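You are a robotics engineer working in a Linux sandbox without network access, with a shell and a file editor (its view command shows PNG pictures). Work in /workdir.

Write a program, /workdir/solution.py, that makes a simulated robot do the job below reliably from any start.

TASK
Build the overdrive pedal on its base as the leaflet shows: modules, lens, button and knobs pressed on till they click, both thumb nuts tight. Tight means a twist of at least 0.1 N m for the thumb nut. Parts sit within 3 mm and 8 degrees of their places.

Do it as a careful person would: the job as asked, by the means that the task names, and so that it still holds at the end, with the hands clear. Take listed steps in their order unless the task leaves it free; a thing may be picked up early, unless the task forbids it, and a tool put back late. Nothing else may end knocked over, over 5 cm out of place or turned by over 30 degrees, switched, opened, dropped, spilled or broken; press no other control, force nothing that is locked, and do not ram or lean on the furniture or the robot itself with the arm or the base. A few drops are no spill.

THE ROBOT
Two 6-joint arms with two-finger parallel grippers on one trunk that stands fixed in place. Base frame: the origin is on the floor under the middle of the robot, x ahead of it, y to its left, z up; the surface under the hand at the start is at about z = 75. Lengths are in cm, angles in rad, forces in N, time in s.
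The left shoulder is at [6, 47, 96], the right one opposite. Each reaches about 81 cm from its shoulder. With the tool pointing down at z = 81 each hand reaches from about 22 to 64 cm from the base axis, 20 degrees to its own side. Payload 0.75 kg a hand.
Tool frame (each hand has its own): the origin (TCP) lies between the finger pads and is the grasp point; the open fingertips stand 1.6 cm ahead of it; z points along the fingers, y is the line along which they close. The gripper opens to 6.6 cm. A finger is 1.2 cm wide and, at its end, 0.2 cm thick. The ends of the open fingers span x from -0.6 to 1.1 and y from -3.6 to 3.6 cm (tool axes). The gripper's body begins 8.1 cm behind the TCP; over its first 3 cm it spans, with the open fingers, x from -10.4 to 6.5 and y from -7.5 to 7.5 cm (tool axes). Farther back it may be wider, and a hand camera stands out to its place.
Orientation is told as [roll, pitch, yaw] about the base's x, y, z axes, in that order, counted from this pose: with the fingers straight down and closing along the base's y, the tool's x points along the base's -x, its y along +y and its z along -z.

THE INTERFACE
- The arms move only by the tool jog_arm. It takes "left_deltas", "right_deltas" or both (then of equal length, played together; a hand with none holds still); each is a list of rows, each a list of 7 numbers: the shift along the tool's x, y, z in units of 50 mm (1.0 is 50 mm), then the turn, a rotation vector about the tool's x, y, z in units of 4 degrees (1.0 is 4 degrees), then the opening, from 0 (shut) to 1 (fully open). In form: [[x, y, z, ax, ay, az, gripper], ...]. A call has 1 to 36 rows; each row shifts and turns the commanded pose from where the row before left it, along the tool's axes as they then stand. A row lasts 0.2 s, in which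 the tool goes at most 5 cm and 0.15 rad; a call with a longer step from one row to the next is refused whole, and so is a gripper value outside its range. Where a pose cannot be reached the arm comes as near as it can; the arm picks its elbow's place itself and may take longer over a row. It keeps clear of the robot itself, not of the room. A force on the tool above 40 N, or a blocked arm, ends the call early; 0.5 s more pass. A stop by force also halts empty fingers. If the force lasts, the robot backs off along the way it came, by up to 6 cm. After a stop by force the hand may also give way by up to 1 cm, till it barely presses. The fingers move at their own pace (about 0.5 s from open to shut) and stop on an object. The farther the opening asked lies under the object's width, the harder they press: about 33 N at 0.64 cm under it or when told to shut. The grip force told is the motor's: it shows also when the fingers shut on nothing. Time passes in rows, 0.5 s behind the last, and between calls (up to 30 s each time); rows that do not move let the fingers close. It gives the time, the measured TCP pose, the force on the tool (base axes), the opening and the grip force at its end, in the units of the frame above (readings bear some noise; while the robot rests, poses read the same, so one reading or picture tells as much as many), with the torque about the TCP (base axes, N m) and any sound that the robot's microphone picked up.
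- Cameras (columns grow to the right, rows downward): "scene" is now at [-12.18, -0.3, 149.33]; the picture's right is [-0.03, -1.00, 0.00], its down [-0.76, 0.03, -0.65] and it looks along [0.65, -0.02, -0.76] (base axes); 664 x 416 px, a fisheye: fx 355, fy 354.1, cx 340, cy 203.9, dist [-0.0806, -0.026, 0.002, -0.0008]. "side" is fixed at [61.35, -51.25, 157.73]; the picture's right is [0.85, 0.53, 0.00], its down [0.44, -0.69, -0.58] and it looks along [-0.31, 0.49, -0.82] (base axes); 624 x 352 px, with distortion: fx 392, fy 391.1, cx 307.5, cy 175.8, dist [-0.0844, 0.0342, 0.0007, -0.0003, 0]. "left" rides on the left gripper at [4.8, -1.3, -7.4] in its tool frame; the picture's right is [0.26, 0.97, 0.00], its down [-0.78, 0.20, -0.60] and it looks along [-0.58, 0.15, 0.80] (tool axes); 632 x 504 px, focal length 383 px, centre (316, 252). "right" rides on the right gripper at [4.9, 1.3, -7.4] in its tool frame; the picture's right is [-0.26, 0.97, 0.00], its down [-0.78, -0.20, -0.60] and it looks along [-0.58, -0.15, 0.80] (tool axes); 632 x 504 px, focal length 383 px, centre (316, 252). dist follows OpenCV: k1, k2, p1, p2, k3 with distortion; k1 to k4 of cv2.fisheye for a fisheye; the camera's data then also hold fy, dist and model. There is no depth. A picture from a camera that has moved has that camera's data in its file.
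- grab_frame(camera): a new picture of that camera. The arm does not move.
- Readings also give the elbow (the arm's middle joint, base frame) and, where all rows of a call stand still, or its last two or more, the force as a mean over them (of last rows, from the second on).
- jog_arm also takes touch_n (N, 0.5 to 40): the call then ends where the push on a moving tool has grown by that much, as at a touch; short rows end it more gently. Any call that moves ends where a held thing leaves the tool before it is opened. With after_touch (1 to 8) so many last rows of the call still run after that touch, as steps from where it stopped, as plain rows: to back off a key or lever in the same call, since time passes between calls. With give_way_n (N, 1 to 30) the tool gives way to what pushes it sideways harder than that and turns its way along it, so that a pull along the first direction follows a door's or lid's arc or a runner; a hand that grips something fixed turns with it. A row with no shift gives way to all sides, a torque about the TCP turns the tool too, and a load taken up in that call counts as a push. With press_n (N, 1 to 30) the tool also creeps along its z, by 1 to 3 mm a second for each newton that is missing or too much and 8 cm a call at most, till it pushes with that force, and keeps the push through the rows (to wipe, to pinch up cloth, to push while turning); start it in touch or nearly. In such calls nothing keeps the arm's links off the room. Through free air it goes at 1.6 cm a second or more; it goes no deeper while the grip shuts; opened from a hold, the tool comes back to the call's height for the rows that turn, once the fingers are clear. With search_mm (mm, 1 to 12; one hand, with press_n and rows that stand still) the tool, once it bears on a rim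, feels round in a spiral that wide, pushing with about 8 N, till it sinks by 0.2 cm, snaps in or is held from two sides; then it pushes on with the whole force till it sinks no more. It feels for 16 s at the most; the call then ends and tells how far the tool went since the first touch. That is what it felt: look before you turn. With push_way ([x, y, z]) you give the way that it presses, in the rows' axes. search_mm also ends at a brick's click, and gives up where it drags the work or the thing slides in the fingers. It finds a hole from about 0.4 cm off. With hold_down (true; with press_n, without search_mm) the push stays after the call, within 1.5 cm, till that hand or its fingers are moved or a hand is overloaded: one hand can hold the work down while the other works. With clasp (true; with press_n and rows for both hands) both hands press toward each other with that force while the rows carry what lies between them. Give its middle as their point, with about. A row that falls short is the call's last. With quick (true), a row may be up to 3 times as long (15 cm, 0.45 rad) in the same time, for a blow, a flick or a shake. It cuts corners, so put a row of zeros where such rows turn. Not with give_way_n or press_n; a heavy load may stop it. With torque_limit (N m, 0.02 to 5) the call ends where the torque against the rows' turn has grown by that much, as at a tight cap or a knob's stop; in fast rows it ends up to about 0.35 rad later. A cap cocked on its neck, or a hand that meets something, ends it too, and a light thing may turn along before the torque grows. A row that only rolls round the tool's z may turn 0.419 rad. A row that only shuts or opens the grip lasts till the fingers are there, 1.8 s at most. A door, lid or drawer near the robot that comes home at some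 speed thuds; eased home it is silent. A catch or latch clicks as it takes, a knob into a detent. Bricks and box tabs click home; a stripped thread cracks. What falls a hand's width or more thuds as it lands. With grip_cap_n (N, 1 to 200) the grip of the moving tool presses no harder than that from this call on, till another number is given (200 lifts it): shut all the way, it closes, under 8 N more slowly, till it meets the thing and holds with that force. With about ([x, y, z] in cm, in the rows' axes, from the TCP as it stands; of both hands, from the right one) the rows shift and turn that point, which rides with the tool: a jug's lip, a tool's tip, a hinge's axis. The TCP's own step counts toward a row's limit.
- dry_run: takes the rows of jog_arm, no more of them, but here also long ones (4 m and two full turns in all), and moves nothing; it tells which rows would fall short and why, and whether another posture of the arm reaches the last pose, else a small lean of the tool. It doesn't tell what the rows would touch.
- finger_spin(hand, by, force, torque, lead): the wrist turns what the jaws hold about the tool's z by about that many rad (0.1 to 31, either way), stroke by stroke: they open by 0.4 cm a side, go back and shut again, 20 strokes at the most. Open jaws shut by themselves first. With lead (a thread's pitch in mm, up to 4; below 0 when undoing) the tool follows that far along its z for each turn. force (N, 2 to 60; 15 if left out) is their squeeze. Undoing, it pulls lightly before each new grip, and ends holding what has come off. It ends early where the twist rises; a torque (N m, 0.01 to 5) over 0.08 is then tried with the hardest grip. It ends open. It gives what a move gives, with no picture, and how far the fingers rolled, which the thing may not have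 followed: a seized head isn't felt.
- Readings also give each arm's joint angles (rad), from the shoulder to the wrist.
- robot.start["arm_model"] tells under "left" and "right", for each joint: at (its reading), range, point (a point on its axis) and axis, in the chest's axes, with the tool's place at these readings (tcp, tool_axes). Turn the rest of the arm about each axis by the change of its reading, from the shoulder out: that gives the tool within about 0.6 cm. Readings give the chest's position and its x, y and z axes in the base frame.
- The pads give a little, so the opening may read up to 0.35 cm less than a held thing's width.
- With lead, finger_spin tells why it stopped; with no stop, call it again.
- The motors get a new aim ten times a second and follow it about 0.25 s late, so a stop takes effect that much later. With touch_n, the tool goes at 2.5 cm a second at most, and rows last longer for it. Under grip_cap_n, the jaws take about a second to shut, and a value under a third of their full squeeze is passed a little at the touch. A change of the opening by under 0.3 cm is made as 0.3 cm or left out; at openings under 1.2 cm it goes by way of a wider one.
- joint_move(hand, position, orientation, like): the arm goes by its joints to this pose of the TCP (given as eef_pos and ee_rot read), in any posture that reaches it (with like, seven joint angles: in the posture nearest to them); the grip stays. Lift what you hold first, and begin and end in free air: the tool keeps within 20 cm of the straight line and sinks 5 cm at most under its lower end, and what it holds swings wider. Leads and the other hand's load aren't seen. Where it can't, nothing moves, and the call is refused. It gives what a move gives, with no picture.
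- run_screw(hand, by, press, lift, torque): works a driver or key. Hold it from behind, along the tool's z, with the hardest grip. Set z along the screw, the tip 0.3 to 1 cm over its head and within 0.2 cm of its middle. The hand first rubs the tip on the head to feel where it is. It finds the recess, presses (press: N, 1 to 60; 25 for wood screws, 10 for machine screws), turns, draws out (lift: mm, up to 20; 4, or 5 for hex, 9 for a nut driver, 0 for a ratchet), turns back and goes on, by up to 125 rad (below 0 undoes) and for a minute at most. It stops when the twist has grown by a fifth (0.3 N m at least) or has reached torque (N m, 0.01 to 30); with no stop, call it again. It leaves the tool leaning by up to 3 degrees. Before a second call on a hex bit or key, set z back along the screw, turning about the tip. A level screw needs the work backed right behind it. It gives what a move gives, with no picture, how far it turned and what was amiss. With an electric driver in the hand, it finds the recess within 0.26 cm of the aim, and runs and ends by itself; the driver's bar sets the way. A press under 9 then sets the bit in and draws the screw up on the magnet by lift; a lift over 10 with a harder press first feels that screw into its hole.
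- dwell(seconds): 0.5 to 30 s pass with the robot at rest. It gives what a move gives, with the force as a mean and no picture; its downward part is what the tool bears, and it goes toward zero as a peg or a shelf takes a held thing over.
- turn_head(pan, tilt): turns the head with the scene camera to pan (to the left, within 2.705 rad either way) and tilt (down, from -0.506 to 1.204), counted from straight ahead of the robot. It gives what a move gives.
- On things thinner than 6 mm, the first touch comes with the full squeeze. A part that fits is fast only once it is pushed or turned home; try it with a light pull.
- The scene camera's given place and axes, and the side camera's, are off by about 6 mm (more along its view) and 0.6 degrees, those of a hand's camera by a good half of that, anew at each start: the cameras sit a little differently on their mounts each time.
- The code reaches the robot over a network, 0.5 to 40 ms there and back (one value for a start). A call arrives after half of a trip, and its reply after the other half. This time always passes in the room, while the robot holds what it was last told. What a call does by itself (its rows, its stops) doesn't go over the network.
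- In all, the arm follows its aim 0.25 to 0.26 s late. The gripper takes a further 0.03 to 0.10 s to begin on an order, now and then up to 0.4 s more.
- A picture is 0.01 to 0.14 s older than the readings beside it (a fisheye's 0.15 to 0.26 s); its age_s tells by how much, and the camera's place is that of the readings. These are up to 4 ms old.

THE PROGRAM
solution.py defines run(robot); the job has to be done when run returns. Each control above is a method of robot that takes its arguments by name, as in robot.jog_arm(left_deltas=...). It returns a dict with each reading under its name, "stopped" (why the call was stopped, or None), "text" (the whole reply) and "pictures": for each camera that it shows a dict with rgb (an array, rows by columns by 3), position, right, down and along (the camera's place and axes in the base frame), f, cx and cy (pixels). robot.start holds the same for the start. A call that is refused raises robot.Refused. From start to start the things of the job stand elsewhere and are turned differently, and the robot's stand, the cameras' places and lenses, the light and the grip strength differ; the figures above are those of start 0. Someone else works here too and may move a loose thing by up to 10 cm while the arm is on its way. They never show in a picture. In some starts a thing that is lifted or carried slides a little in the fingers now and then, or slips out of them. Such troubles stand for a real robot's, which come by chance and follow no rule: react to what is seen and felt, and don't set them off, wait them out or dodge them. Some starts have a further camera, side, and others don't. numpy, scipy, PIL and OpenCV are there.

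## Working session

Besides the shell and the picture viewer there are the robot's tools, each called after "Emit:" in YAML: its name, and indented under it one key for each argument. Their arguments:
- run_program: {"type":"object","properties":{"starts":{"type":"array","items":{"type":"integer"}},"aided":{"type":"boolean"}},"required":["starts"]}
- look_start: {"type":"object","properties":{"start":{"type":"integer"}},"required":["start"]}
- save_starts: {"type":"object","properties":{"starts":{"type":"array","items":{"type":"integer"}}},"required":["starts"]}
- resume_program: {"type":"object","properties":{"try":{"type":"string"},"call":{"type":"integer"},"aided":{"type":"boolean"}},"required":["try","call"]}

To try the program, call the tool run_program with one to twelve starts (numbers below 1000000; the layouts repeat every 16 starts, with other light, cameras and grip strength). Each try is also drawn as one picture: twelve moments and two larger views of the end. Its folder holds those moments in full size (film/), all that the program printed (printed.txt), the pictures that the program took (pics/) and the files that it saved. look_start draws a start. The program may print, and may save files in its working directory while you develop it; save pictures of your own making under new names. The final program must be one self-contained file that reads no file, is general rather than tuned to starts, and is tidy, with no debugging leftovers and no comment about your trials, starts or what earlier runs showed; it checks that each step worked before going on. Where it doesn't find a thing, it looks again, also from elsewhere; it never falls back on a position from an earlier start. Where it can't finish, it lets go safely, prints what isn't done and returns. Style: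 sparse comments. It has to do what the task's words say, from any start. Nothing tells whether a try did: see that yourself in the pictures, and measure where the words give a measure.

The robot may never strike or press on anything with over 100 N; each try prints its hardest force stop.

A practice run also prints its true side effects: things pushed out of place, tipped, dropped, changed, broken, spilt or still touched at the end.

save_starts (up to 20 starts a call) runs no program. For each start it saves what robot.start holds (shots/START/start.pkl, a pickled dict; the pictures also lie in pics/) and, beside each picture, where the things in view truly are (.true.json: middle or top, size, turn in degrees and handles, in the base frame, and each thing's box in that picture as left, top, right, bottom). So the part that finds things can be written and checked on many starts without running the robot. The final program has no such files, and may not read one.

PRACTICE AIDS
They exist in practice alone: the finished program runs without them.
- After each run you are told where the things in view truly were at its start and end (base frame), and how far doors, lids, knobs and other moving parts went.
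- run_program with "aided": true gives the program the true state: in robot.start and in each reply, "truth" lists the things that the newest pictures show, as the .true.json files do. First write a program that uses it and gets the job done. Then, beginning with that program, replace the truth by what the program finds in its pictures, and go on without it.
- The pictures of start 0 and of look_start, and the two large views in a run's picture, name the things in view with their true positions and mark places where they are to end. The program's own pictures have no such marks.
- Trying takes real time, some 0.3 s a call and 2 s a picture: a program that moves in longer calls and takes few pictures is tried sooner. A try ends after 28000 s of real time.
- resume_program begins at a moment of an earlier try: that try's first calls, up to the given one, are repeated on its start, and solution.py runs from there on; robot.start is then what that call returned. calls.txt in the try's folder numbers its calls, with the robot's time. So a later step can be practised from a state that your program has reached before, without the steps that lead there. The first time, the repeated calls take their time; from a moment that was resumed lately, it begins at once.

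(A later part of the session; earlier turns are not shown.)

```bash
cd /workdir; cat dev/src/c_vision.py dev/src/d_arm.py
```

```text
# ---------------------------------------------------------------- fitting shapes to pictures

def sample(image, uv):
    uv = uv.astype(np.float32)
    return cv2.remap(image, uv[..., 0], uv[..., 1], cv2.INTER_LINEAR, borderMode=cv2.BORDER_REPLICATE)


def ramp(x, low, high):
    return np.clip((x - low) / (high - low), 0, 1)


def tints(rgb):
    logs = np.log(rgb + 6)
    return logs[..., 0] - logs[..., 1], logs[..., 2] - logs[..., 1]


def mat_tint(rgb):
    """The tint of the grey-green mat in a picture, or None; it serves as the white balance."""
    small = cv2.resize(rgb, None, fx=0.25, fy=0.25, interpolation=cv2.INTER_AREA).astype(np.float32)
    a, b = tints(small[small[..., 1] > 45])
    green = (a < -0.03) & (a > -0.35) & (b < 0.1) & (b > -0.4) & (a + b < -0.13)
    if green.sum() < 800:
        return None
    a, b = a[green], b[green]
    near = abs(a - np.median(a)) < 0.03
    return np.array([np.median(a[near]), np.median(b[near])]) if near.sum() > 500 else None


# hue, its leeway, and the saturation from which a colour counts
HUES = {"wood": (-60, 22, 0.17), "brass": (-74, 17, 0.4), "yellow": (-82, 17, 0.35), "orange": (-42, 20, 0.4),
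        "red": (-7, 17, 0.45), "green": (-142, 25, 0.35), "blue": (112, 30, 0.35)}
RING = {"white": 0.4, "black": 0.7}


class View:
    """A picture with its camera's pose, and the shapes (in the camera's frame) that may hide things in it."""

    def __init__(self, rgb, f, centre, pose, screens, balance):
        self.rgb, self.f, self.centre, self.pose, self.screens, self.balance = rgb, f, centre, pose, screens, balance
        self.size = np.array(rgb.shape[1::-1])
        self.maps, self.whole, self.light, self.doubt = {}, self, None, 0.15

    def cut(self, low, high, shrink=1):
        """A part of the picture, or a smaller copy, as a view of its own."""
        low = np.clip(low, 0, self.size - 16).astype(int)
        high = np.clip(high, low + 16, self.size).astype(int)
        rgb = cv2.resize(self.rgb[low[1]:high[1], low[0]:high[0]], None, fx=1 / shrink, fy=1 / shrink, interpolation=cv2.INTER_AREA)
        part = View(rgb, self.f / shrink, (self.centre - low + 0.5) / shrink - 0.5, self.pose, self.screens, self.balance)
        part.whole, part.doubt = self.whole, self.doubt
        return part

    def around(self, point, radius):
        p = apply(inv(self.pose), point)
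        reach = 1.3 * radius * self.f / max(p[2] - radius / 2, 2) + 12
        return self.cut(self.pixel(p) - reach, self.pixel(p) + reach)

    def brightness(self):
        """How bright the mat is in the whole picture."""
        if self.light is None:
            small = self.cut((0, 0), self.size, 4)
            (a, b), bright = np.array(tints(small.map("smooth"))) - self.balance[:, None, None], small.rgb.max(2)
            mat = (abs(a) < 0.04) & (abs(b) < 0.1) & (bright > 35) & (small.map("clear") > 0)
            self.light = np.median(bright[mat]) if mat.sum() > 200 else 90
        return self.light

    def map(self, name):
        if name not in self.maps:
            self.maps[name] = np.float32(self._make(name))
        return self.maps[name]

    def _make(self, name):
        if name == "smooth":
            return cv2.GaussianBlur(self.rgb.astype(np.float32), (0, 0), 0.6)
        smooth = self.map("smooth")
        if name == "clear":
            clear = np.ones(self.size[::-1], np.uint8)
            for shape, T, grow in self.screens:
                for corners in shape.corners:
                    self.fill(clear, apply(T, corners + grow * unit(corners - corners.mean(0))), 0)
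            return clear
        if name == "edges":
            soft = cv2.GaussianBlur(smooth, (0, 0), 0.7)
            scale = (2.5 + 0.04 * soft.mean(2))[..., None] * 8
            gx, gy = cv2.Sobel(soft, -1, 1, 0) / scale, cv2.Sobel(soft, -1, 0, 1) / scale
            xx, xy, yy = (gx * gx).sum(2), (gx * gy).sum(2), (gy * gy).sum(2)
            field = np.dstack([xx - yy, 2 * xy]) / (xx + yy + np.sqrt(xx + yy) + 0.3)[..., None]
            return field * self.map("clear")[..., None]
        if name == "knots":
            edges, blur = self.map("edges"), self.f / 55
            return 6 * (cv2.GaussianBlur(norm(edges, axis=2), (0, 0), blur) - norm(cv2.GaussianBlur(edges, (0, 0), blur), axis=2))
        if name == "tone":
            a, b = tints(cv2.GaussianBlur(smooth, (0, 0), 0.7))
            return np.stack([a - self.balance[0] - 0.15, b - self.balance[1] - 0.05, smooth.max(2) / self.whole.brightness()])
        a, b, bright = self.map("tone")
        colour, hue = np.hypot(a, b), np.arctan2(b, a) / DEG
        if name in HUES:
            centre, leeway, least = HUES[name]
            return ramp(colour, 0.6 * least, 1.4 * least) * ramp(abs(wrap(hue - centre, 360)), 1.5 * leeway, 0.7 * leeway)
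        grey = ramp(a, -0.11, -0.04) * ramp(a, 0.22, 0.12)
        if name == "mat":
            return ramp(abs(a + 0.14), 0.1, 0.05) * ramp(abs(b + 0.1), 0.26, 0.16)
        if name == "black":
            return ramp(bright, 0.7, 0.4) * ramp(colour, 0.45, 0.25) * np.maximum(grey, ramp(bright, 0.2, 0.1))
        if name == "navy":
            return ramp(bright, 1.1, 0.7) * ramp(b - 0.4 * a, 0.04, 0.14) * ramp(colour, 0.8, 0.55)
        if name == "cream":
            return grey * ramp(b, -0.03, -0.1) * ramp(b, -0.65, -0.45) * ramp(bright, 0.25, 0.5)
        return grey * ramp(b, -0.34, -0.18) * ramp(b, 0.3, 0.2) * ramp(bright, 0.4, 0.7)

    def pixel(self, points):
        return points[..., :2] / np.maximum(points[..., 2:], 0.5) * self.f + self.centre

    def fill(self, image, corners, value, origin=0):
        """Draws the convex solid with these corners (camera frame)."""
        ahead = corners[:, 2] > 0.6
        if ahead.any() and not ahead.all():
            a, b = corners[ahead][:, None], corners[~ahead][None]
            cuts = a + (b - a) * (a[..., 2:] - 0.6) / (a[..., 2:] - b[..., 2:])
            corners = np.vstack([corners[ahead], cuts.reshape(-1, 3)])
        if ahead.any():
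            hull = cv2.convexHull(((self.pixel(corners) - origin) * 16).astype(np.int32))
            cv2.fillConvexPoly(image, hull, value, shift=4)

    def on_plane(self, uv, z):
        ray = self.pose[:3, :3] @ np.r_[(uv - self.centre) / self.f, 1]
        return self.pose[:3, 3] + ray * (z - self.pose[2, 3]) / min(ray[2], -0.02)

    def shows(self, points, others=(), border=5):
        """Which points (camera frame) are inside the picture and not hidden."""
        uv = self.pixel(points)
        seen = (points[:, 2] > 2) & ((uv > border) & (uv < self.size - 1 - border)).all(1)
        for shape, T, grow in self.screens + list(others):
            if seen.any():
                back = inv(T)
                seen[seen] = ~shape.hides(back[:3, 3], apply(back, points[seen]), grow)
        return seen

    def window(self, name, low, size):
        image = self.map(name)
        out = np.zeros((size[1], size[0]) + image.shape[2:], np.float32)
        a, b = np.clip(low, 0, self.size), np.clip(low + size, 0, self.size)
        if (b > a).all():
            out[a[1] - low[1]:b[1] - low[1], a[0] - low[0]:b[0] - low[0]] = image[a[1]:b[1], a[0]:b[0]]
        return out

    def match(self, shape, pose, radius):
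        """How well a shape's edges and colours match the picture, for shifts of up to radius pixels."""
        T = inv(self.pose) @ pose
        trace, nothing = Trace(self, shape, T, bare=True), np.zeros((2 * radius + 1,) * 2, np.float32)
        if len(trace.uv) < 8 or apply(T, shape.middle)[2] < 3:
            return nothing
        low = np.maximum(trace.uv.min(0).astype(int) - 5, -radius)
        size = np.minimum(trace.uv.max(0).astype(int) + 6, self.size + radius) - low
        if (size < 4).any():
            return nothing
        at = np.round(trace.uv - low).astype(int)
        inside = ((at >= 0) & (at < size)).all(1)
        nx, ny = trace.normal.T
        stencil = np.zeros((size[1], size[0], 2), np.float32)
        np.add.at(stencil, (at[inside, 1], at[inside, 0]),
                  (np.c_[nx * nx - ny * ny, 2 * nx * ny] * trace.weight[:, None] / trace.weight.sum())[inside])
        frame = low - radius, size + 2 * radius
        score = cv2.matchTemplate(self.window("edges", *frame), stencil, cv2.TM_CCORR)
        labels = np.full(size[::-1], 255, np.uint8)
        for corners, paint in zip(shape.corners, shape.paints):
            self.fill(labels, apply(T, corners), paint, low)
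        paints, clear = np.bincount(labels.ravel(), minlength=256)[:255], self.window("clear", *frame)
        for paint in np.flatnonzero(paints):
            body = np.uint8(labels == paint)
            ring = np.float32(cv2.dilate(body, np.ones((9, 9))) - cv2.dilate(body, np.ones((3, 3))))
            stencil = np.float32(body / body.sum() - RING.get(PAINTS[paint], 1) * ring / (ring.sum() + 1))
            score += (cv2.matchTemplate(self.window(PAINTS[paint], *frame) * clear, stencil, cv2.TM_CCORR)
                      * 0.6 * np.sqrt(paints[paint]) / np.sqrt(paints).sum())
        return score

    def scan(self, shape, pose, radius):
        """The best match when the shape slides at its height, and its pose there."""
        _, best, _, spot = cv2.minMaxLoc(self.match(shape, pose, radius))
        centre = apply(pose, shape.middle)
        return best, shift(*self.on_plane(self.pixel(apply(inv(self.pose), centre)) + spot - radius, centre[2]) - centre) @ pose

    def blobs(self, name, least):
        """Centres and areas of the patches of a colour."""
        mask = cv2.morphologyEx(np.uint8(self.map(name) * self.map("clear") > 0.5), cv2.MORPH_OPEN, np.ones((2, 2)))
        _, _, stats, centres = cv2.connectedComponentsWithStats(mask)
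        return [(c, area) for c, area in zip(centres[1:], stats[1:, 4]) if area >= least]


def slide(views, shape, pose, reach):
    """Slides a shape at its height, by up to reach, to where it matches all the views best."""
    steps = np.arange(-reach, reach + 0.01, 0.06)
    moves, total = np.stack(np.meshgrid(steps, steps, [0]), -1)[:, :, 0], 0
    for view in views:
        uv = view.pixel(apply(inv(view.pose), apply(pose, shape.middle) + moves))
        uv -= uv[len(steps) // 2, len(steps) // 2]
        radius = int(min(abs(uv).max(), 80)) + 1
        total += sample(cv2.dilate(view.match(shape, pose, radius), np.ones((3, 3))), uv + radius)
    return total.max() / len(views), shift(*moves.reshape(-1, 3)[total.argmax()]) @ pose


class Trace:
    """The visible edge points of a shape in one view, and the picture's edges near them."""

    def __init__(self, view, shape, T, others=(), bare=False):
        self.view, self.shape = view, shape
        P, along, out, weight, paint = shape.outline(inv(T)[:3, 3])
        index = np.flatnonzero(weight > 0)
        index = index[~shape.hides(inv(T)[:3, 3], P[index]) & (apply(T, P[index])[:, 2] > 2)]
        whole = weight[index].sum()
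        self.index = index = index if bare else index[view.shows(apply(T, P[index]), others)]
        self.share = weight[index].sum() / (whole + 1e-9)
        self.points, self.paint = P[index], paint[index].astype(int)
        self.uv = view.pixel(apply(T, self.points))
        run = (view.pixel(apply(T, self.points + 0.01 * along[index])) - self.uv) * 100
        self.along = unit(run)
        self.normal = self.along[:, ::-1] * (1, -1)
        outward = ((view.pixel(apply(T, self.points + 0.01 * out[index])) - self.uv) * self.normal).sum(1)
        self.normal[outward < 0] *= -1
        self.rim = abs(outward) > 1e-9
        self.weight = weight[index] * np.minimum(1, norm(run, axis=1) * min(shape.step, 0.15) / 3)

    def search(self, reach, keep=5):
        """Finds the strongest colour steps across each edge point, within reach pixels."""
        s = np.arange(-reach - 1, reach + 1.1, 0.5)
        line = self.uv[:, None] + s[:, None] * self.normal[:, None]
        if not len(line):
            self.offset = self.strength = np.zeros((0, keep))
            return self
        colour = sum(sample(self.view.map("smooth"), line + k * self.along[:, None]) for k in (-1, 0, 1)) / 3
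        step = norm(colour[:, 2:] - colour[:, :-2], axis=2)
        level = colour[:, 1:-1].mean(2)
        a, b, c = step[:, :-2], step[:, 1:-1], step[:, 2:]
        contrast = b / (2.5 + 0.05 * level[:, 1:-1])
        strength = np.where((b > a) & (b >= c), contrast ** 2 / (1 + contrast ** 2) * (1 + 0.25 * np.log1p(contrast)), 0)
        for paint in np.unique(self.paint[self.rim]):
            if PAINTS[paint] not in ("metal", "chrome", "white"):
                rows = self.rim & (self.paint == paint)
                like = np.pad(sample(self.view.map(PAINTS[paint]), line[rows]), ((0, 0), (3, 3)), "edge")
                strength[rows] *= np.clip(0.7 + 0.6 * (like[:, :-10] - like[:, 10:]), 0.2, 1.15)
        offset = s[2:-2] + 0.25 * (a - c) / np.minimum(a - 2 * b + c, -1e-6) * (strength > 0)
        best = np.argsort(-strength * np.exp(-0.5 * (offset / reach) ** 2), axis=1)[:, :keep]
        self.offset, self.strength = np.take_along_axis(offset, best, 1), np.take_along_axis(strength, best, 1)
        return self

    def pull(self, T, width):
        """The misfit in pixels, its slope for a twist of the shape, and how far each point is trusted."""
        Q = apply(T, self.points)
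        at = ((self.view.pixel(Q) - self.uv) * self.normal).sum(1)
        miss = self.offset - at[:, None]
        belief = self.strength ** 2 / (1 + (miss / width) ** 2) ** 2
        best = belief.argmax(1)[:, None]
        miss = np.take_along_axis(miss, best, 1)[:, 0]
        trust = np.take_along_axis(np.minimum(self.strength, 1), best, 1)[:, 0] / (1 + (miss / width) ** 2) ** 2
        g = np.c_[self.normal, -(self.normal * Q[:, :2]).sum(1) / Q[:, 2]] * self.view.f / Q[:, 2:] @ T[:3, :3]
        return miss, np.c_[g, np.cross(self.points, g)], trust

    def support(self, T):
        """The share of the visible edges that the picture bears out."""
        return (self.pull(T, 1.5)[2] * self.weight).sum() / (self.weight.sum() + 3)


class Fit:
    """Moves shapes until their edges lie on those of the pictures.

    terms lists (view, shape); place(x) gives each shape's pose in its camera's frame; x has the prior spread sigma.
    """

    def __init__(self, terms, place, sigma, reach=(6, 3), x=None, hiding=lambda view: []):
        sigma = np.asarray(sigma, float)
        x = np.zeros(len(sigma)) if x is None else x
        for width in reach:
            poses = place(x)
            self.traces = [Trace(view, shape, T, hiding(view) + [(s, U, 0) for (v, s), U in zip(terms, poses) if v is view and U is not T])
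                           .search(width) for (view, shape), T in zip(terms, poses)]
            backs = [inv(T) for T in poses]
            chain = slope(lambda y: np.array([untwist(B @ T) for B, T in zip(backs, place(y))]), x)[1]
            for soft in np.geomspace(max(width * 0.6, 1), max(width * 0.2, 0.8), 6):
                self.info, push = np.zeros((len(x), len(x))), -x / sigma ** 2
                for trace, T, C in zip(self.traces, place(x), chain):
                    miss, J, trust = trace.pull(T, soft)
                    weighted = J.T * (trace.weight * trust / (0.4 + 0.35 * soft) ** 2)
                    self.info += C.T @ weighted @ J @ C
                    push += C.T @ weighted @ miss
                self.cov = inv(self.info + np.diag(sigma ** -2.0))
                x = x + self.cov @ push
        self.x, self.poses = x, place(x)
        self.support = [trace.support(T) for trace, T in zip(self.traces, self.poses)]
        self.seen = [trace.weight.sum() for trace in self.traces]


# ---------------------------------------------------------------- the arms

class Trouble(Exception):
    """A step did not go as planned."""


def hand_pose(yaw, pitch=0.0):
    """Fingers down, the camera looking toward yaw; pitch swings the fingers that way."""
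    return turn(Z * yaw) @ turn(Y * (np.pi - pitch))


class Arm:
    JOINTS = [0, 1, 3, 4, 5, 6]
    FRICTION = np.array([4.4, 11.5, 6.5, 2, 2, 3]) * 1e-3     # how far a joint trails its aim
    SAG = np.array([0, -7, -4.3, 0, 0, 0]) * 1e-3
    STIFFNESS = np.array([44, 182, 220, 28, 80, 10]) * 100   # N cm per rad
    PLAY = np.array([1, 1, 1, 1.5, 2, 7]) * 1e-3
    WOBBLE = np.array([1, 1, 1.5, 1.5, 2, 3]) * 1e-3         # what the calibration cannot foresee
    # errors: joint offsets, bending under weight, play in the gears, the shoulder's and the flange's pose
    USUAL = np.r_[np.zeros(6), 0, -0.008, -0.017, 0, -0.008, 0, -PLAY * (0.8, 0.5, 0.5, 0.5, 0.8, 0.9), np.zeros(12)]
    SPREAD = np.r_[0.02, 0.025, 0.03, 0.045, 0.045, 0.06, 1e-4, 0.008, 0.01, 0.012, 0.012, 0.01, PLAY * 0.5,
                   0.15, 0.15, 0.15, 0.006, 0.006, 0.002, 0.15, 0.1, 0.2, 0.005, 0.005, 0.005]

    def __init__(self, robot, name):
        self.robot, self.name, self.side = robot, name, 1 if name == "left" else -1
        model, start = robot.start["arm_model"][name], robot.start
        chest = axes_pose(start["chest position"], start["chest axes"])
        self.at, self.range = (np.array(model[key])[self.JOINTS] for key in ("at", "range"))
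        self.pivots = apply(chest, np.array(model["point"])[self.JOINTS])
        self.axes = unit(np.array(model["axis"])[self.JOINTS] @ chest[:3, :3].T)
        self.flange = chest @ axes_pose(model["tcp"], model["tool_axes"])
        self.shoulder = self.pivots[1]
        self.upper, self.fore, self.reach = norm(np.diff(np.vstack([self.pivots[[1, 2, 4]], self.flange[:3, 3]]), axis=0), axis=1)
        self.zero = 0
        self.zero = self.at - self.rough_joints(self.flange)
        self.errors, self.slack, self.trim = self.USUAL.copy(), np.zeros(6), np.eye(4)
        self.q, self.opening, self.held, self.hold = self.at, 6.6, None, None
        self.read(start)
        self.lag, self.friction = self.SAG.copy(), self.FRICTION.copy()
        self.aim, self.anchored = self.q + self.lag, False
        picture = start["pictures"][name]
        self.mount = inv(self.chain(self.q)[0]) @ axes_pose(picture["position"], [picture[k] for k in ("right", "down", "along")])
        self.balance = np.array([-0.12, -0.13])

    def chain(self, q):
        """The tool's pose as the motors tell it, and each joint's axis and a point on it."""
        T, axes, pivots = np.eye(4), np.empty((6, 3)), np.empty((6, 3))
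        for i, (axis, pivot, angle) in enumerate(zip(self.axes, self.pivots, q - self.at)):
            axes[i], pivots[i] = T[:3, :3] @ axis, T[:3, :3] @ pivot + T[:3, 3]
            step = turn(axis * angle)
            step[:3, 3] = pivot - step[:3, :3] @ pivot
            T = T @ step
        return T @ self.flange, axes, pivots

    def tool(self, q=None, slack=None, errors=None):
        """Where the tool truly is."""
        q, slack = (self.q if q is None else q), (self.slack if slack is None else slack)
        e = self.errors if errors is None else errors
        T, axes, pivots = self.chain(q)
        arm = apply(T, np.array([-1.5, 0, -10])) - pivots
        lever = (axes[:, 0] * arm[:, 1] - axes[:, 1] * arm[:, 0]) / 30
        T = self.chain(q + e[:6] + e[6:12] * lever + e[12:18] * slack)[0]
        T = shift(*self.shoulder) @ twist(e[18:24]) @ shift(*-self.shoulder) @ T @ twist(e[24:])
        return self.trim @ T if errors is None else T

    def stretch(self, T):
        return norm(T[:3, 3] - self.reach * T[:3, 2] - self.shoulder)

    def rough_joints(self, T):
        wrist = T[:3, 3] - self.reach * T[:3, 2] - self.shoulder
        d, a, b = np.clip(norm(wrist), 5, self.upper + self.fore - 0.01), self.upper, self.fore
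        waist = np.arctan2(wrist[1], wrist[0])
        shoulder = np.arccos(wrist[2] / norm(wrist)) - np.arccos((a * a + d * d - b * b) / (2 * a * d))
        elbow = np.pi - np.arccos((a * a + b * b - d * d) / (2 * a * b))
        M = (turn(Z * waist) @ turn(Y * (shoulder + elbow))).T @ T
        roll, spin = np.arctan2(M[1, 2], M[0, 2]), np.arctan2(M[2, 1], -M[2, 0])
        return np.array([-self.side * waist, shoulder, elbow, -self.side * roll, lean(M), -self.side * spin]) + self.zero

    def reaches(self, T, stretch=58.8, spare=0.1):
        q = self.rough_joints(T) - self.errors[:6]
        return (24 < self.stretch(T) < stretch and q[4] > 0.3 and abs(q[3]) < 1.7
                and (q > self.range[:, 0] + spare).all() and (q < self.range[:, 1] - spare).all())

    def refine(self, T, q, pose_of):
        for _ in range(8):
            here, axes, pivots = self.chain(q)
            miss = gap(pose_of(q), T)
            J = np.vstack([np.cross(axes, here[:3, 3] - pivots).T, axes.T * 20])
            q = q + np.linalg.solve(J.T @ J + 1e-3 * np.eye(6), J.T @ (miss * (1, 1, 1, 20, 20, 20)))
            if norm(miss) < 1e-3:
                break
        return q

    def joints(self, T, slack=None):
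        return self.refine(T, self.rough_joints(T) - self.errors[:6], lambda q: self.tool(q, slack))

    def read(self, reply):
        roll, pitch, yaw = reply[self.name + "_ee_rot"]
        T = shift(*reply[self.name + "_eef_pos"]) @ turn(Z * yaw) @ turn(Y * pitch) @ turn(X * roll) @ turn(Y * np.pi)
        q = np.array(reply[self.name + "_joint angles"])[self.JOINTS]
        self.q = (q + self.refine(T, q, lambda q: self.chain(q)[0])) / 2
        self.reply, self.width = reply, reply[self.name + "_grip_width"]
        self.force = np.array(reply[self.name + "_wrist_force"])
        if self.held:
            self.held.pose = self.tool() @ self.hold

    def send(self, aims, **options):
        """Plays one row for each aim; tells whether the arm was stopped on the way."""
        knots, aims = [self.aim] + list(aims), []
        for a, b in zip(knots, knots[1:]):
            step = gap(self.chain(a)[0], self.chain(b)[0])
            aims += list(np.linspace(a, b, int(max(norm(step[:3]) / 4.5, norm(step[3:]) / 0.135)) + 2)[1:])
        poses = [self.chain(q)[0] for q in [self.aim] + aims]
        rows = [[*map(float, untwist(inv(A) @ B) / np.repeat((5, 4 * DEG), 3)), float(np.clip(self.opening / 6.6, 0, 1))]
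                for A, B in zip(poses, poses[1:])]
        for i in range(0, len(rows), 36):
            self.read(self.robot.jog_arm(**{self.name + "_deltas": rows[i:i + 36]}, **options))
            self.aim = aims[min(i + 36, len(aims)) - 1]
            if self.reply["stopped"] or "out of reach" in self.reply["text"] or abs(self.aim - self.q).max() > 0.25:
                self.aim = self.q.copy()
                return True
        return False

    def follow(self, path, pace=3.5, free=True, **options):
        """Goes through these joint angles, with the aim ahead by what friction takes, and eases out at the end."""
        knots, steps = [self.q] + list(path), []
        for a, b in zip(knots, knots[1:]):
            poses = [self.chain(a + (b - a) * t)[0] for t in np.linspace(0, 1, 7)]
            moves = np.array([gap(A, B) for A, B in zip(poses, poses[1:])])
            n = int(6 * max(norm(moves[:, :3], axis=1).max() / pace, norm(moves[:, 3:], axis=1).max() / min(0.11, pace / 4))) + 1
            steps += [a + (b - a) * (i + 1) / n for i in range(n)]
        last = ([self.q] + steps)[-2]
        steps[-1:] = [last + (steps[-1] - last) * t for t in (0.55, 0.85, 1, 1)]
        start, before, aims, slack = self.q, self.q, [], self.slack
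        side = np.clip((self.aim - self.q - self.lag) / self.friction, -1, 1) * (abs(steps[-1] - start) > 5e-4)
        for q in steps:
            side = np.clip(side + (q - before) / 5e-4, -1, 1)
            slack = np.clip(slack + (q - before) / self.PLAY, -1, 1)
            aims.append(q + self.lag + side * self.friction)
            before = q
        stopped = self.send(aims, **options)
        self.slack = slack if len(path) > 1 or abs(self.q - start).max() > 0.1 else np.clip(self.slack + (self.q - start) / self.PLAY, -1, 1)
        if free and not stopped:
            short = np.clip(steps[-1] - self.q, -0.008, 0.008) * (abs(side) == 1)
            MOVES.append((self.name, start, steps[-1], self.q, self.aim, side, len(steps), self.force, self.reply[self.name + "_ft_torque"]))
            self.lag = np.clip(self.lag + 0.2 * short, self.SAG - 0.02, self.SAG + 0.02)
            self.friction = np.clip(self.friction + 0.06 * short * side, 0.5 * self.FRICTION, 1.6 * self.FRICTION)
        return stopped

    def line(self, T, pace=3.5, **options):
        here = self.tool()
        way = gap(here, T)
        n = int(max(norm(way[:3]) / 1.5, norm(way[3:]) / 0.1)) + 1
        return self.follow([self.joints(nudge(here, way * (i + 1) / n)) for i in range(n)], pace, **options)

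    def settle(self, T, close=0.05, tries=6):
        """Creeps up on a pose till the readings agree with it."""
        for _ in range(tries):
            miss = gap(self.tool(), T)
            if norm(miss[:3] * (1, 1, 0.5)) < close and norm(miss[3:]) < close * 0.25:
                break
            goal = self.joints(T)
            self.follow([self.joints(T, np.clip(self.slack + (goal - self.q) / self.PLAY, -1, 1))])

    def relax(self):
        """Takes the strain off the joints, so that they stay where they are."""
        self.send([self.q + self.lag])

    def grip(self, opening, **options):
        self.opening = opening
        self.send([self.q + self.lag] * 2, **options)

    def push(self, forces, **options):
        """Presses straight down where the tool is, with one force for each row."""
        T, axes, pivots = self.chain(self.q)
        levers = -np.cross(axes, apply(T, np.array([PAD, 0, TIP])) - pivots)[:, 2]
        return self.send([self.q + self.lag + levers * force / self.STIFFNESS for force in forces], **options)

    def pieces(self, T, width):
        """The gripper's shapes and their poses."""
        return [(PALMS[self.side], T)] + [(shapes[s], T @ shift(0, s * width / 2, 0))
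                                          for s in (1, -1) for shapes in (FINGERS, KNUCKLES)]

    def bones(self, q):
        pivots = self.chain(q)[2]
        return np.vstack([np.linspace(pivots[1], pivots[2], 7), np.linspace(pivots[2], pivots[4], 9)])


class Calibration:
    """Finds both arms' errors and the pedal's pose from sightings of the pedal."""

    def __init__(self, arms, pedal):
        self.arms, self.guess, self.sightings = arms, pedal, []
        self.usual = np.r_[Arm.USUAL, Arm.USUAL, np.zeros(4)]
        self.spread = np.r_[Arm.SPREAD, Arm.SPREAD, 3, 3, 0.3, 0.1]
        self.x, self.cov = self.usual.copy(), np.diag(self.spread ** 2)

    def pedal(self, x=None):
        x = (self.x if x is None else x)[-4:]
        return nudge(self.guess, np.r_[x[:3], 0, 0, x[3]])

    def share(self, arm):
        return np.r_[np.arange(30) + 30 * self.arms.index(arm), 60:64]

    def expect(self, arm, q, slack, x):
        return inv(arm.tool(q, slack, x[:30]) @ arm.mount) @ self.pedal(x)

    def linear(self, arm, q, slack):
        x = self.x[self.share(arm)]
        back = inv(self.expect(arm, q, slack, x))
        J = np.zeros((6, len(self.x)))
        J[:, self.share(arm)] = slope(lambda y: untwist(back @ self.expect(arm, q, slack, y)), x)[1]
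        wobble = J[:, self.share(arm)[:6]] * Arm.WOBBLE
        return J, wobble @ wobble.T + np.diag([0.03, 0.03, 0.03, 1e-3, 1e-3, 1e-3]) ** 2

    def doubt(self, arm):
        """The covariance of the pedal's pose as this arm's camera will see it now."""
        J, noise = self.linear(arm, arm.q, arm.slack)
        return noise / 4 if arm.anchored else (J @ self.cov @ J.T + noise) * 2

    def add(self, arm, seen, info):
        error = inv(info / 6 + np.diag(np.repeat((5, 0.3), 3) ** -2.0))
        self.sightings.append([arm, arm.q, arm.slack, seen, error, None])
        for _ in range(3 if len(self.sightings) < 20 else 1):
            H, push = np.diag(self.spread ** -2.0), (self.usual - self.x) / self.spread ** 2
            for sighting in self.sightings:
                arm, q, slack, seen, error, linear = sighting
                if linear is None or len(self.sightings) in (2, 5, 9, 14, 19):
                    sighting[5] = linear = self.linear(arm, q, slack)
                miss = untwist(inv(self.expect(arm, q, slack, self.x[self.share(arm)])) @ seen)
                weight = inv(linear[1] + error)
                if sighting is not self.sightings[-1] or _ or len(self.sightings) >= 20:
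                    weight = weight / max(1, miss @ weight @ miss / 15)
                H += linear[0].T @ weight @ linear[0]
                push += linear[0].T @ weight @ miss
            self.cov = inv(H)
            self.x = self.x + self.cov @ push
        for arm in self.arms:
            arm.errors = self.x[self.share(arm)[:30]]
```

```bash
cd /workdir; cat dev/src/e_bench.py dev/src/f_find.py
```

```text
# ---------------------------------------------------------------- the bench: what stands where, and moving among it

class Thing:
    def __init__(self, kind, pose, shape=None):
        self.kind, self.pose, self.shape = kind, pose, (shape or SHAPES[kind]).pack()
        self.fitted = False

    @property
    def centre(self):
        return apply(self.pose, self.shape.middle)


def apart(a, A, b, B, limit):
    """The distance between two posed shapes, if under limit."""
    a.pack(), b.pack()
    if norm(apply(A, a.middle) - apply(B, b.middle)) > a.radius + b.radius + max(limit, 0):
        return limit
    T = inv(B) @ A
    return a.distance(apply(inv(T), b.points), b.distance(apply(T, a.points), limit))


class Bench:
    def __init__(self, robot):
        self.robot = robot
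        self.arms = [Arm(robot, "left"), Arm(robot, "right")]
        self.base, self.calibration, self.things = None, None, []
        self.mat = None
        self.wall = np.inf

    def other(self, arm):
        return self.arms[arm is self.arms[0]]

    def level(self, height):
        return (self.base.pose[2, 3] if self.base else 77) + height

    def room(self, arm, T, width, load=(), skip=(), limit=1.5):
        """The least gap between the hand at T, with its load, and what is on the bench."""
        pieces = arm.pieces(T, width) + [(shape, T @ hold) for shape, hold in load]
        other = self.other(arm)
        things = [(t.shape, t.pose) for t in self.things if t.pose is not None and t not in skip and t not in (arm.held, other.held)
                  and norm(t.centre - T[:3, 3]) < t.shape.radius + 26]
        for shape, pose in pieces:
            corners = apply(pose, np.vstack(shape.corners))
            limit = min(limit, corners[:, 2].min() - self.level(TABLE if self.mat else MAT), self.wall - corners[:, 0].max())
            for obstacle, place in things:
                limit = apart(shape, pose, obstacle, place, limit)
            if limit < -0.2:
                return limit
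        return limit

    def between(self, arm, T, width, load=()):
        """What is left of the gap that an arm at T should keep from the other arm."""
        other = self.other(arm)
        there = other.tool()
        if norm(there[:3, 3] - T[:3, 3]) > 50:
            return 2
        theirs, bones, mine = other.pieces(there, other.width), other.bones(other.q), arm.bones(arm.rough_joints(T))
        if other.held:
            theirs.append((other.held.shape, there @ other.hold))
        gaps = [norm(mine[:, None] - bones, axis=2).min() - 12, theirs[0][0].distance(apply(inv(there), mine), 10) - 8]
        for shape, pose in arm.pieces(T, width) + [(shape, T @ hold) for shape, hold in load]:
            gaps += [shape.distance(apply(inv(pose), bones), 10) - 8] + [apart(shape, pose, b, B, 5) - 3 for b, B in theirs]
        return min(gaps)

    def raised(self, arm, T, height):
        """The pose lifted to a height, and drawn in toward the shoulder as far as the reach asks."""
        T = shift(0, 0, max(0, height - T[2, 3])) @ T
        inward = unit((arm.shoulder - T[:3, 3]) * (1, 1, 0))
        for _ in range(20):
            if arm.stretch(T) > 59.2:
                T = shift(*inward * 0.5) @ T
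        return T

    def route(self, arm, T, width):
        """Joint angles that lead to T with room all the way, or None."""
        load = [(arm.held.shape, arm.hold)] if arm.held else []
        here, goal = arm.tool(), arm.joints(T)
        ends = [(P[:3, 3], self.room(arm, P, width, load) - 0.1) for P in (here, T)]
        least = min(self.between(arm, here, width, load) - 0.3, 0)
        if self.between(arm, T, width, load) < 0:
            return None

        def free(path):
            for a, b in zip([arm.q] + path, path):
                n = int(norm((b - a) * (55, 50, 35, 20, 20, 12)) / 1.5) + 1
                for t in np.random.default_rng(0).permutation(n):
                    P = arm.tool(a + (b - a) * (t + 0.5) / n)
                    need = min(1.0, *(room + 0.12 * norm(P[:3, 3] - p) for p, room in ends))
                    if self.room(arm, P, width, load, limit=1.0) < need or self.between(arm, P, width, load) < least:
                        return False
            return True

        if free([goal]):
            return [goal]
        low = max(min(here[2, 3], T[2, 3]), self.level(3))
        for back, rise in itertools.product((0, 7, 14), (1.5, 4, 7, 10, 14, 19)):
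            first, last = (self.raised(arm, P, low + rise) for P in (here, T))
            way = [first] + [shift(-back, arm.side * back / 2, 0) @ P for P in (first, last) if back] + [last]
            path = [arm.joints(P) for P in way] + [goal]
            if free(path):
                return path
        return None

    def travel(self, arm, T, opening=None):
        opening = arm.opening if opening is None else opening
        width = arm.width if arm.held else max(opening, arm.width)
        path = self.route(arm, T, width)
        if path is None and self.park(self.other(arm)):
            path = self.route(arm, T, width)
        if path is None:
            raise Trouble(f"no free way for the {arm.name} arm")
        arm.opening = opening
        if norm(arm.tool()[:3, 3] - T[:3, 3]) > 6:
            arm.trim, arm.anchored = np.eye(4), False
            path[-1] = arm.joints(T)
        if arm.follow(path, 2.5 if arm.held else 3.5):
            raise Trouble(f"the {arm.name} arm was stopped on its way")

    def park(self, arm):
        """Takes an arm out of the other's way; tells whether it moved."""
        T = shift(31, arm.side * 40, self.level(20)) @ hand_pose(-arm.side * 0.3)
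        path = None if norm(arm.tool()[:3, 3] - T[:3, 3]) < 3 else self.route(arm, T, arm.width)
        if path:
            arm.follow(path)
        return bool(path)

    def viewpoint(self, arm, target, distance, orientation, ray=17 * DEG):
        """The tool's pose that puts the target in the clear part of the picture."""
        eye = arm.mount[:3, 3]
        spot = eye + distance * unit(np.array([-np.tan(ray), -eye[1] / distance, 1]))
        return shift(*target) @ orientation @ shift(*-spot)

    def look(self, arm, picture=None):
        picture = picture or self.robot.grab_frame(camera=arm.name)["pictures"][arm.name]
        tool, other = arm.tool(), self.other(arm)
        back = inv(tool @ arm.mount)
        screens = [(shape, back @ T, 0.1 if self.calibration else 0.5) for shape, T in arm.pieces(tool, arm.width)[1:]]
        screens += [(shape, back @ T, 0.25) for shape, T in other.pieces(other.tool(), other.width)]
        centre = np.array([picture["cx"], picture["cy"]]) - 0.5
        return View(picture["rgb"], picture["f"], centre, tool @ arm.mount, screens, arm.balance)

    # -- calibration

    def find_base(self):
        """Looks over the bench till one of the hands sees the base plate."""
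        spots = [(x, y, yaw) for yaw in (0, 0.7) for x, y in ((33, 8), (33, 22), (42, 10), (26, 5))]
        for (x, y, yaw), arm in itertools.product(spots, self.arms):
            self.park(self.other(arm))
            self.travel(arm, shift(x, arm.side * y, self.level(24)) @ hand_pose(-arm.side * yaw), 6.6)
            view = self.look(arm)
            tint = mat_tint(view.rgb)
            view.balance = view.balance if tint is None else tint
            guesses = []
            for centre, area in view.blobs("blue", 40):
                p = view.on_plane(centre, self.level(-0.7))
                if 0.3 < area / (2 * view.f / norm(p - view.pose[:3, 3])) ** 2 < 2:
                    guesses += [view.scan(BASE, shift(*p) @ turn(Z * a) @ shift(-SWITCH, 0, 0), 8)
                                for a in np.arange(0, 360, 5) * DEG]
            if guesses:
                T = max(guesses, key=lambda guess: guess[0])[1]
                fit = Fit([(view, BASE)], lambda d: [inv(view.pose) @ nudge(T, d)], [1.5] * 3 + [0.06] * 3, (10, 6, 4, 3))
                if fit.support[0] > 0.6 and fit.seen[0] > 100:
                    self.base = Thing("base", T, BASE)
                    self.things.append(self.base)
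                    self.wall = T[0, 3] + 13
                    return arm
        raise Trouble("the base plate was not found")

    def fit_mount(self, arm, shots):
        """Finds where the camera sits on the gripper, from the fingers' edges in (view, opening) pairs."""
        bare = [(View(v.rgb, v.f, v.centre, None, [], arm.balance), w) for v, w in shots]
        terms = [(view, FINGERS[s]) for view, _ in bare for s in (1, -1)]
        sigma = np.array([0.25, 0.25, 0.35, 0.007, 0.007, 0.007])

        def place(x):
            back = inv(arm.mount @ twist(x))
            return [back @ shift(0, s * w / 2, 0) for _, w in bare for s in (1, -1)]

        traces = [Trace(view, shape, T) for (view, shape), T in zip(terms, place(np.zeros(6)))]
        shades = [np.log(trace.view.map("smooth").mean(2) + 10) for trace in traces]

        def contrast(x, d):
            total = 0
            for trace, shade, T in zip(traces, shades, place(x)):
                uv, n = trace.view.pixel(apply(T, trace.points[trace.rim])), trace.normal[trace.rim] * d
                total += np.minimum(np.diff(sample(shade, np.stack([uv - n, uv + n])), axis=0), 0.6).sum()
            return total

        x = np.zeros(6)
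        for d in (14, 8, 4, 2):
            best = contrast(x, d)
            for _, step in itertools.product(range(4), np.vstack([np.eye(6)[:3], -np.eye(6)[:3]]) * d * 0.012):
                while (score := contrast(x + step, d)) > best:
                    x, best = x + step, score
        fit = Fit(terms, place, sigma, (5, 3, 3), x)
        if np.mean(fit.support) < 0.5:
            raise Trouble(f"the {arm.name} fingers were not made out")
        arm.mount = arm.mount @ twist(fit.x)
        return fit

    def in_way(self, view, but):
        """The parts that may hide others in a view."""
        back = inv(view.pose)
        return [(t.shape, back @ t.pose, 0.05) for t in self.things if t not in but and t.kind in KINDS and t.pose is not None]

    def anchor(self, arm, view, learn=True):
        """Corrects a view's pose, and the arm's, by what is fixed to the pedal; the calibration learns from it."""
        fixed = self.fixed()
        doubt = np.linalg.cholesky(self.calibration.doubt(arm))
        pedal = inv(view.pose) @ self.base.pose
        blur = norm(doubt[:3], axis=1).max() * view.f / norm(pedal[:3, 3])
        start = np.zeros(6)
        if blur > 6 and len(fixed) == 1:
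            turns = np.linspace(-2, 2, 9) * norm(doubt[5])
            found = max((view.scan(BASE, self.base.pose @ turn(Z * a), int(min(3 * blur, 110))) for a in turns),
                        key=lambda guess: guess[0])[1]
            start = np.linalg.solve(doubt, untwist(inv(self.base.pose) @ found))
        inner = [inv(self.base.pose) @ t.pose for t in fixed]
        fit = Fit([(view, t.shape) for t in fixed], lambda x: [pedal @ twist(doubt @ x) @ T for T in inner],
                  np.ones(6), (10, 6, 4, 3) if blur > 4 else (8, 4, 3), start, lambda v: self.in_way(v, fixed))
        self.last = fit
        if sum(fit.seen) < 60 or np.average(fit.support, weights=fit.seen) < 0.5:
            return False
        seen = pedal @ twist(doubt @ fit.x)
        if learn:
            self.calibration.add(arm, seen, inv(doubt).T @ fit.info @ inv(doubt))
            move = self.calibration.pedal() @ inv(self.base.pose)
            for thing in self.things:
                thing.pose = None if thing.pose is None else move @ thing.pose
        view.pose, view.doubt = self.base.pose @ inv(seen), 0.05
        self.trim(arm, view.pose)
        return True

    def trim(self, arm, camera):
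        arm.trim, arm.anchored = camera @ inv(arm.tool(errors=arm.errors) @ arm.mount), True
        arm.read(arm.reply)

    def fixed(self):
        return [t for t in self.things if t is self.base or t.fitted and KINDS[t.kind].big]

    def calibrate(self):
        first = self.find_base()
        self.calibration, views = Calibration(self.arms, self.base.pose), []
        for arm in (first, self.other(first)):
            self.park(self.other(arm))
            shots = []
            for opening in (2.4, 4.2, 6.6):
                self.travel(arm, shift(31 + opening / 2, arm.side * 20, self.level(17)) @ hand_pose(0, -0.2), opening)
                arm.grip(opening)
                shots.append((self.look(arm), arm.width))
            tints_seen = [t for t in (mat_tint(view.rgb) for view, _ in shots) if t is not None]
            arm.balance = np.median(tints_seen, axis=0) if tints_seen else arm.balance
            self.last = self.fit_mount(arm, shots)
            log('mount', arm.name, self.last.x, np.round(self.last.support, 2), arm.balance)
            taken = []
            for yaw, pitch, distance, along in ((0, 10, 31, 0), (45, 20, 24, 0), (90, 5, 22, 2), (130, 0, 26, 0), (60, 40, 17, -3),
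                                                (20, 30, 19, 3), (0, 0, 16, 5), (-45, 0, 24, 2), (-90, 0, 20, 3), (75, 15, 15, 5),
                                                (30, -15, 27, 0)):
                target = self.base.pose[:3, 3] + Y * arm.side * along
                view = self.glance(arm, target, distance, hand_pose(-arm.side * yaw * DEG, pitch * DEG))
                taken += [(view, inv(self.base.pose) @ view.pose)] if view and view.anchored else []
            if len(taken) < 6:
                raise Trouble(f"the {arm.name} camera could not be calibrated")
            views += taken
        for view, pose in views:
            view.pose = self.base.pose @ pose
        return [view for view, _ in views]

    def glance(self, arm, target, distance, orientation, ray=25 * DEG):
        """A view of the target from about this way, or None."""
        outward = unit((target - arm.shoulder) * (1, 1, 0))
        for tilt, more in itertools.product(np.arange(0, 50, 5) * DEG, (0, 3)):
            T = self.viewpoint(arm, target, distance + more, turn(np.cross(outward, Z) * tilt) @ orientation, ray)
            if arm.reaches(T, 57.5) and self.room(arm, T, 6.6, limit=3) >= 2:
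                self.travel(arm, T, 6.6)
                view, arm.anchored = self.look(arm), False
                before = view.pose
                view.anchored = self.anchor(arm, view)
                view.maps.clear()
                log('glance', arm.name, view.anchored, round(tilt / DEG), np.round(self.last.support, 2), np.round(self.last.seen), untwist(inv(inv(before) @ self.base.pose) @ inv(view.pose) @ self.base.pose) * np.repeat((10, 1 / DEG), 3))
                return view
        return None


# ---------------------------------------------------------------- finding the parts

# spots to look at: ahead of the pedal, out to the arm's side, and the camera's heading
TOURS = [[(-12, 3, 30), (-8, 14, 0), (-8, 25, 10), (-8, 37, 0), (5, 38, 0), (5, 30, 40), (5, 22, 0), (6, 12, 50), (3, 25, 90)],
         [(-17, 2, 60), (-17, 14, 30), (-17, 26, 0), (-14, 40, -30), (0, 44, -40), (11, 36, -50), (12, 26, 70), (12, 14, -30),
          (10, 3, 30), (0, 4, 70), (-3, 14, -60)]]


class Chart:
    """Top views of the bench: how much the pictures agree that a colour lies at some height over each spot."""
    CELL = 0.2

    def __init__(self, bench, views, height, names, hiding=()):
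        self.frame = bench.base.pose @ turn(Z * np.pi / 2)
        self.grid = np.stack(np.meshgrid(np.arange(-24, 18, self.CELL), np.arange(-52, 52, self.CELL), [0], indexing="ij"), -1)[:, :, 0]
        self.points = apply(self.frame, self.grid)
        self.points[..., 2] = bench.surface(self.points) + height
        self.weight, sums = 0, dict.fromkeys(names, 0)
        for view in views:
            small, back = view.cut((0, 0), view.size, 2), inv(view.pose)
            P = np.float32(apply(back, self.points))
            uv = small.pixel(P)
            weight = sample(small.map("clear"), uv) * ((uv > 1) & (uv < small.size - 2)).all(-1) * (P[..., 2] > 4)
            for thing in hiding:
                some = weight > 0
                weight[some] *= ~thing.shape.hides(apply(inv(thing.pose), view.pose[:3, 3]), apply(inv(thing.pose), self.points[some]))
            weight *= (20 / np.maximum(norm(P, axis=-1), 20)) ** 3
            self.weight = self.weight + weight
            sums = {name: total + weight * sample(small.map(name), uv) for name, total in sums.items()}
        self.votes = {name: total / (self.weight + 0.1) for name, total in sums.items()}

    def peaks(self, name, length, width, least, most):
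        """Spots and headings at which a patch of this size stands out."""
        n = int((length / 2 + 1.2) / self.CELL)
        u, v = np.mgrid[-n:n + 1, -n:n + 1] * self.CELL
        yaws, scores = np.arange(0, np.pi, 0.8 / length if length > 3 else 4), []
        for yaw in yaws:
            out = np.maximum(abs(u * np.cos(yaw) + v * np.sin(yaw)) - length / 2, abs(v * np.cos(yaw) - u * np.sin(yaw)) - width / 2)
            body, ring = out < -0.15, (out > 0.5) & (out < 1.1)
            scores.append(cv2.filter2D(self.votes[name], -1, body / body.sum() - 0.7 * ring / ring.sum()))
        score, near = np.max(scores, axis=0), int(width / self.CELL) * 2 + 1
        spots = np.argwhere((score == cv2.dilate(score, np.ones((near, near)))) & (score > least))
        return [(self.points[i, j], heading(self.frame) + yaws[np.argmax([s[i, j] for s in scores])])
                for i, j in sorted(spots, key=lambda spot: -score[tuple(spot)])[:most]]


class Finder(Bench):
    def surface(self, points):
        """The height of what a part at these spots rests on."""
        if self.mat is None:
            return self.level(MAT) + 0 * points[..., 2]
        p = apply(inv(self.mat.pose), points)[..., :2]
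        on = ((p > self.mat.shape.low[0, :2]) & (p < self.mat.shape.high[0, :2])).all(-1)
        return np.where(on, self.level(MAT), self.level(TABLE))

    def find_mat(self, views):
        """Measures the mat, and sets out the zone behind it that the hands keep out of."""
        chart = Chart(self, views, 0, ["mat"])
        green = chart.votes["mat"] > 0.6
        xs, ys = chart.grid[green.sum(1) * Chart.CELL > 25, 0, 0], chart.grid[0, green.sum(0) * Chart.CELL > 8, 1]
        if len(xs) < 50 or len(ys) < 100:
            raise Trouble("the mat was not made out")
        near, far, right, left = xs.min() - 0.55, xs.max() + 0.55, ys.min() - 0.55, ys.max() + 0.55
        self.mat = Thing("mat", chart.frame, Shape("wood", 50).box((near, far), (right, left), (TABLE, MAT)))
        low, tall = ([(far + x, y, z) for x, z in side for y in (-70, 70)] for side in (
            [(0.2, TABLE), (0.2, 1.8), (25, 9.5), (25, TABLE)], [(5, TABLE), (15, 42), (30, 42), (30, TABLE)]))
        self.things += [self.mat, Thing("low clutter", chart.frame, Shape("white", 500).block(low)),
                        Thing("tall clutter", chart.frame, Shape("white", 500).block(tall))]
        self.wall = np.inf
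        log('mat', near, far, right, left)

    def best_views(self, views, centre, radius, most, thing=None):
        """Cuts from those views that show a spot best."""
        probes, ranks = centre + radius * 0.7 * np.array([0 * X, X, Y, -X, -Y, Z * 0.3]), []
        for view in views:
            P = apply(inv(view.pose), probes)
            share = view.shows(P).mean()
            share = share and view.shows(P, self.in_way(view, [thing]) if radius < 5 else ()).mean()
            ranks.append(share ** 3 / max(norm(P[0]), 15) * (share > 0.4))
        return [views[i].around(centre, radius + 1.2) for i in np.argsort(ranks)[::-1][:most] if ranks[i] > 0]

    def refit(self, shape, pose, views, sigma, reach=(5, 3), thing=None):
        """Fits one shape to several views, each of which may be a little off; gives the pose and how well it fits."""
        def place(x):
            return [inv(view.pose) @ shift(*x[6 + 3 * i:9 + 3 * i]) @ nudge(pose, x[:6]) for i, view in enumerate(views)]

        fit = Fit([(view, shape) for view in views], place, np.r_[sigma, np.repeat([view.doubt for view in views], 3)], reach,
                  hiding=lambda view: self.in_way(view, [thing]))
        match = [view.scan(shape, view.pose @ T, 1)[0] for view, T in zip(views, fit.poses)]
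        strain = (fit.x[6:] ** 2 / np.repeat([view.doubt for view in views], 3) ** 2).mean()
        score = np.average(np.add(fit.support, match), weights=np.add(fit.seen, 1e-6)) / 2 - 0.02 * min(strain, 5)
        return nudge(pose, fit.x[:6]), score

    def judge(self, kind, spot, views, yaw=None, reach=0.6, thing=None):
        """The best way in which a part of this kind could lie near a spot: its score and pose."""
        shape, results = kind.shape, []
        floors = set(self.surface(spot + 0.7 * np.array([X, Y, -X, -Y])))
        floors = {self.level(MAT), self.level(MAT + 1)} if kind.name == "board" else floors
        for (rest, period), floor in itertools.product(kind.rests, floors):
            if yaw is None or rest[2, 2] < 0.5:
                yaws = np.arange(0, period - 0.01, min(0.5 / shape.radius, 0.3))
            else:
                yaws = yaw + np.add.outer([0, np.pi], np.array([-0.4, 0, 0.4]) / shape.radius).ravel()
            guesses = [slide(views[:4], shape, shift(*spot[:2], floor) @ turn(Z * a) @ rest, reach) for a in yaws]
            results += sorted(guesses, key=lambda guess: -guess[0])[:1 + (period > 4)]
        results.sort(key=lambda guess: -guess[0])
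        best = -1, None
        for rough, pose in results[:4]:
            if rough > max(results[0][0] - 0.15, 0.3):
                pose, score = self.refit(shape, pose, views, [0.3, 0.3, 0.04, 0.01, 0.01, 0.15], thing=thing)
                score -= 0.04 * (pose[2, 2] < 0.5 and not kind.flips)
                log('   ', kind.name, pose[:3, 3], pose[2, :3].round(), rough, score) if VERBOSE else 0
                best = max(best, (score, pose), key=lambda guess: guess[0])
        return best

    def taken(self, point, but=None):
        return any(t is not but and t.kind not in ("mat", "low clutter") and t.pose is not None
                   and t.shape.distance(apply(inv(t.pose), point[None]), 1) < 0.25 for t in self.things)

    def find(self, wanted, views):
        """Gives a pose to as many of these things as the views show."""
        for big in (True, False):
            kinds = [kind for kind in KINDS.values() if kind.big == big and any(t.kind == kind.name for t in wanted)]
            if not kinds:
                continue
            hiding = [t for t in self.things if t.kind == "cover" and t.pose is not None]
            chart = Chart(self, views, 0.7 + big, {kind.paint for kind in kinds} | {"knots"}, hiding)
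            found = []
            for kind in kinds:
                length, width = sorted(kind.size[:2], reverse=True)
                seeds = chart.peaks(kind.paint, length, width, 0.15, kind.count + 6 - 5 * big)
                if not big:
                    seeds += [s for s in chart.peaks("knots", 1.4, 1.4, 0.15, 60) if self.surface(s[0]) < self.level(MAT - 0.1)
                              and "spacer" in kind.name and all(norm(s[0] - p) > 0.5 for p, _ in seeds)]
                for spot, yaw in seeds:
                    cuts = [] if self.taken(spot) else self.best_views(views, spot, kind.shape.radius, 5)
                    if len(cuts) > 1:
                        found.append((*self.judge(kind, spot, cuts, yaw if length > 3 else None, 1.2), kind))
            for score, pose, kind in sorted(found, key=lambda f: -f[0]):
                thing = next((t for t in wanted if t.kind == kind.name and t.pose is None), None)
                free = pose is not None and not self.taken(apply(pose, kind.shape.middle))
                if free and score > 0.3: log('found' if thing and score > 0.62 else '  rival', kind.name, score, pose[:3, 3], pose[2, :3].round(1))
                if thing and score > 0.62 and free:
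                    thing.pose = pose

    def tour(self, arm, spots):
        views = [self.glance(arm, apply(self.base.pose, np.array([-y * arm.side, x, 0])), 26, hand_pose(-arm.side * yaw * DEG, -15 * DEG))
                 for x, y, yaw in spots]
        return [view for view in views if view]

    def seek(self, thing):
        """Looks for a part round where it last was, then all over the bench."""
        views, tours = [], [(arm, spots) for spots in TOURS for arm in self.arms]
        if thing.pose is not None:
            arm = min(self.arms, key=lambda arm: norm(arm.shoulder - thing.centre))
            y, x = apply(inv(self.base.pose), thing.centre)[:2] * (-arm.side, 1)
            tours.insert(0, (arm, [(x - 5, y, 0), (x + 2, y + 5, 0), (x + 2, y - 5, 40), (x, y, 80), (x - 3, y, -40)]))
        thing.pose, thing.fitted = None, False
        for arm, spots in tours:
            views += self.tour(arm, spots)
            self.find([thing], views)
            if thing.pose is not None:
                return
        raise Trouble(f"a {thing.kind} was not found")

    def survey(self, views):
        for arm in sorted(self.arms, key=lambda arm: abs(arm.tool()[1, 3])):
            views += self.tour(arm, TOURS[0])
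        self.find_mat(views)
        parts = [Thing(kind.name, None) for kind in KINDS.values() for _ in range(kind.count)]
        self.things += parts
        self.find(parts, views)
        board = next(t for t in parts if t.kind == "board")
        if board.pose is not None:
            self.things.append(Thing("rails", board.pose, RAILS))
        chart = Chart(self, views, 0.3, ["wood"])
        for spot, _ in chart.peaks("wood", 0.6, 0.6, 0.3, 30):
            if not self.taken(spot) and (self.surface(spot + 1.2 * np.array([X, Y, -X, -Y])) > self.level(MAT - 0.1)).all():
                self.things.append(Thing("peg", shift(*spot), PEG))
                log('peg', spot)
```

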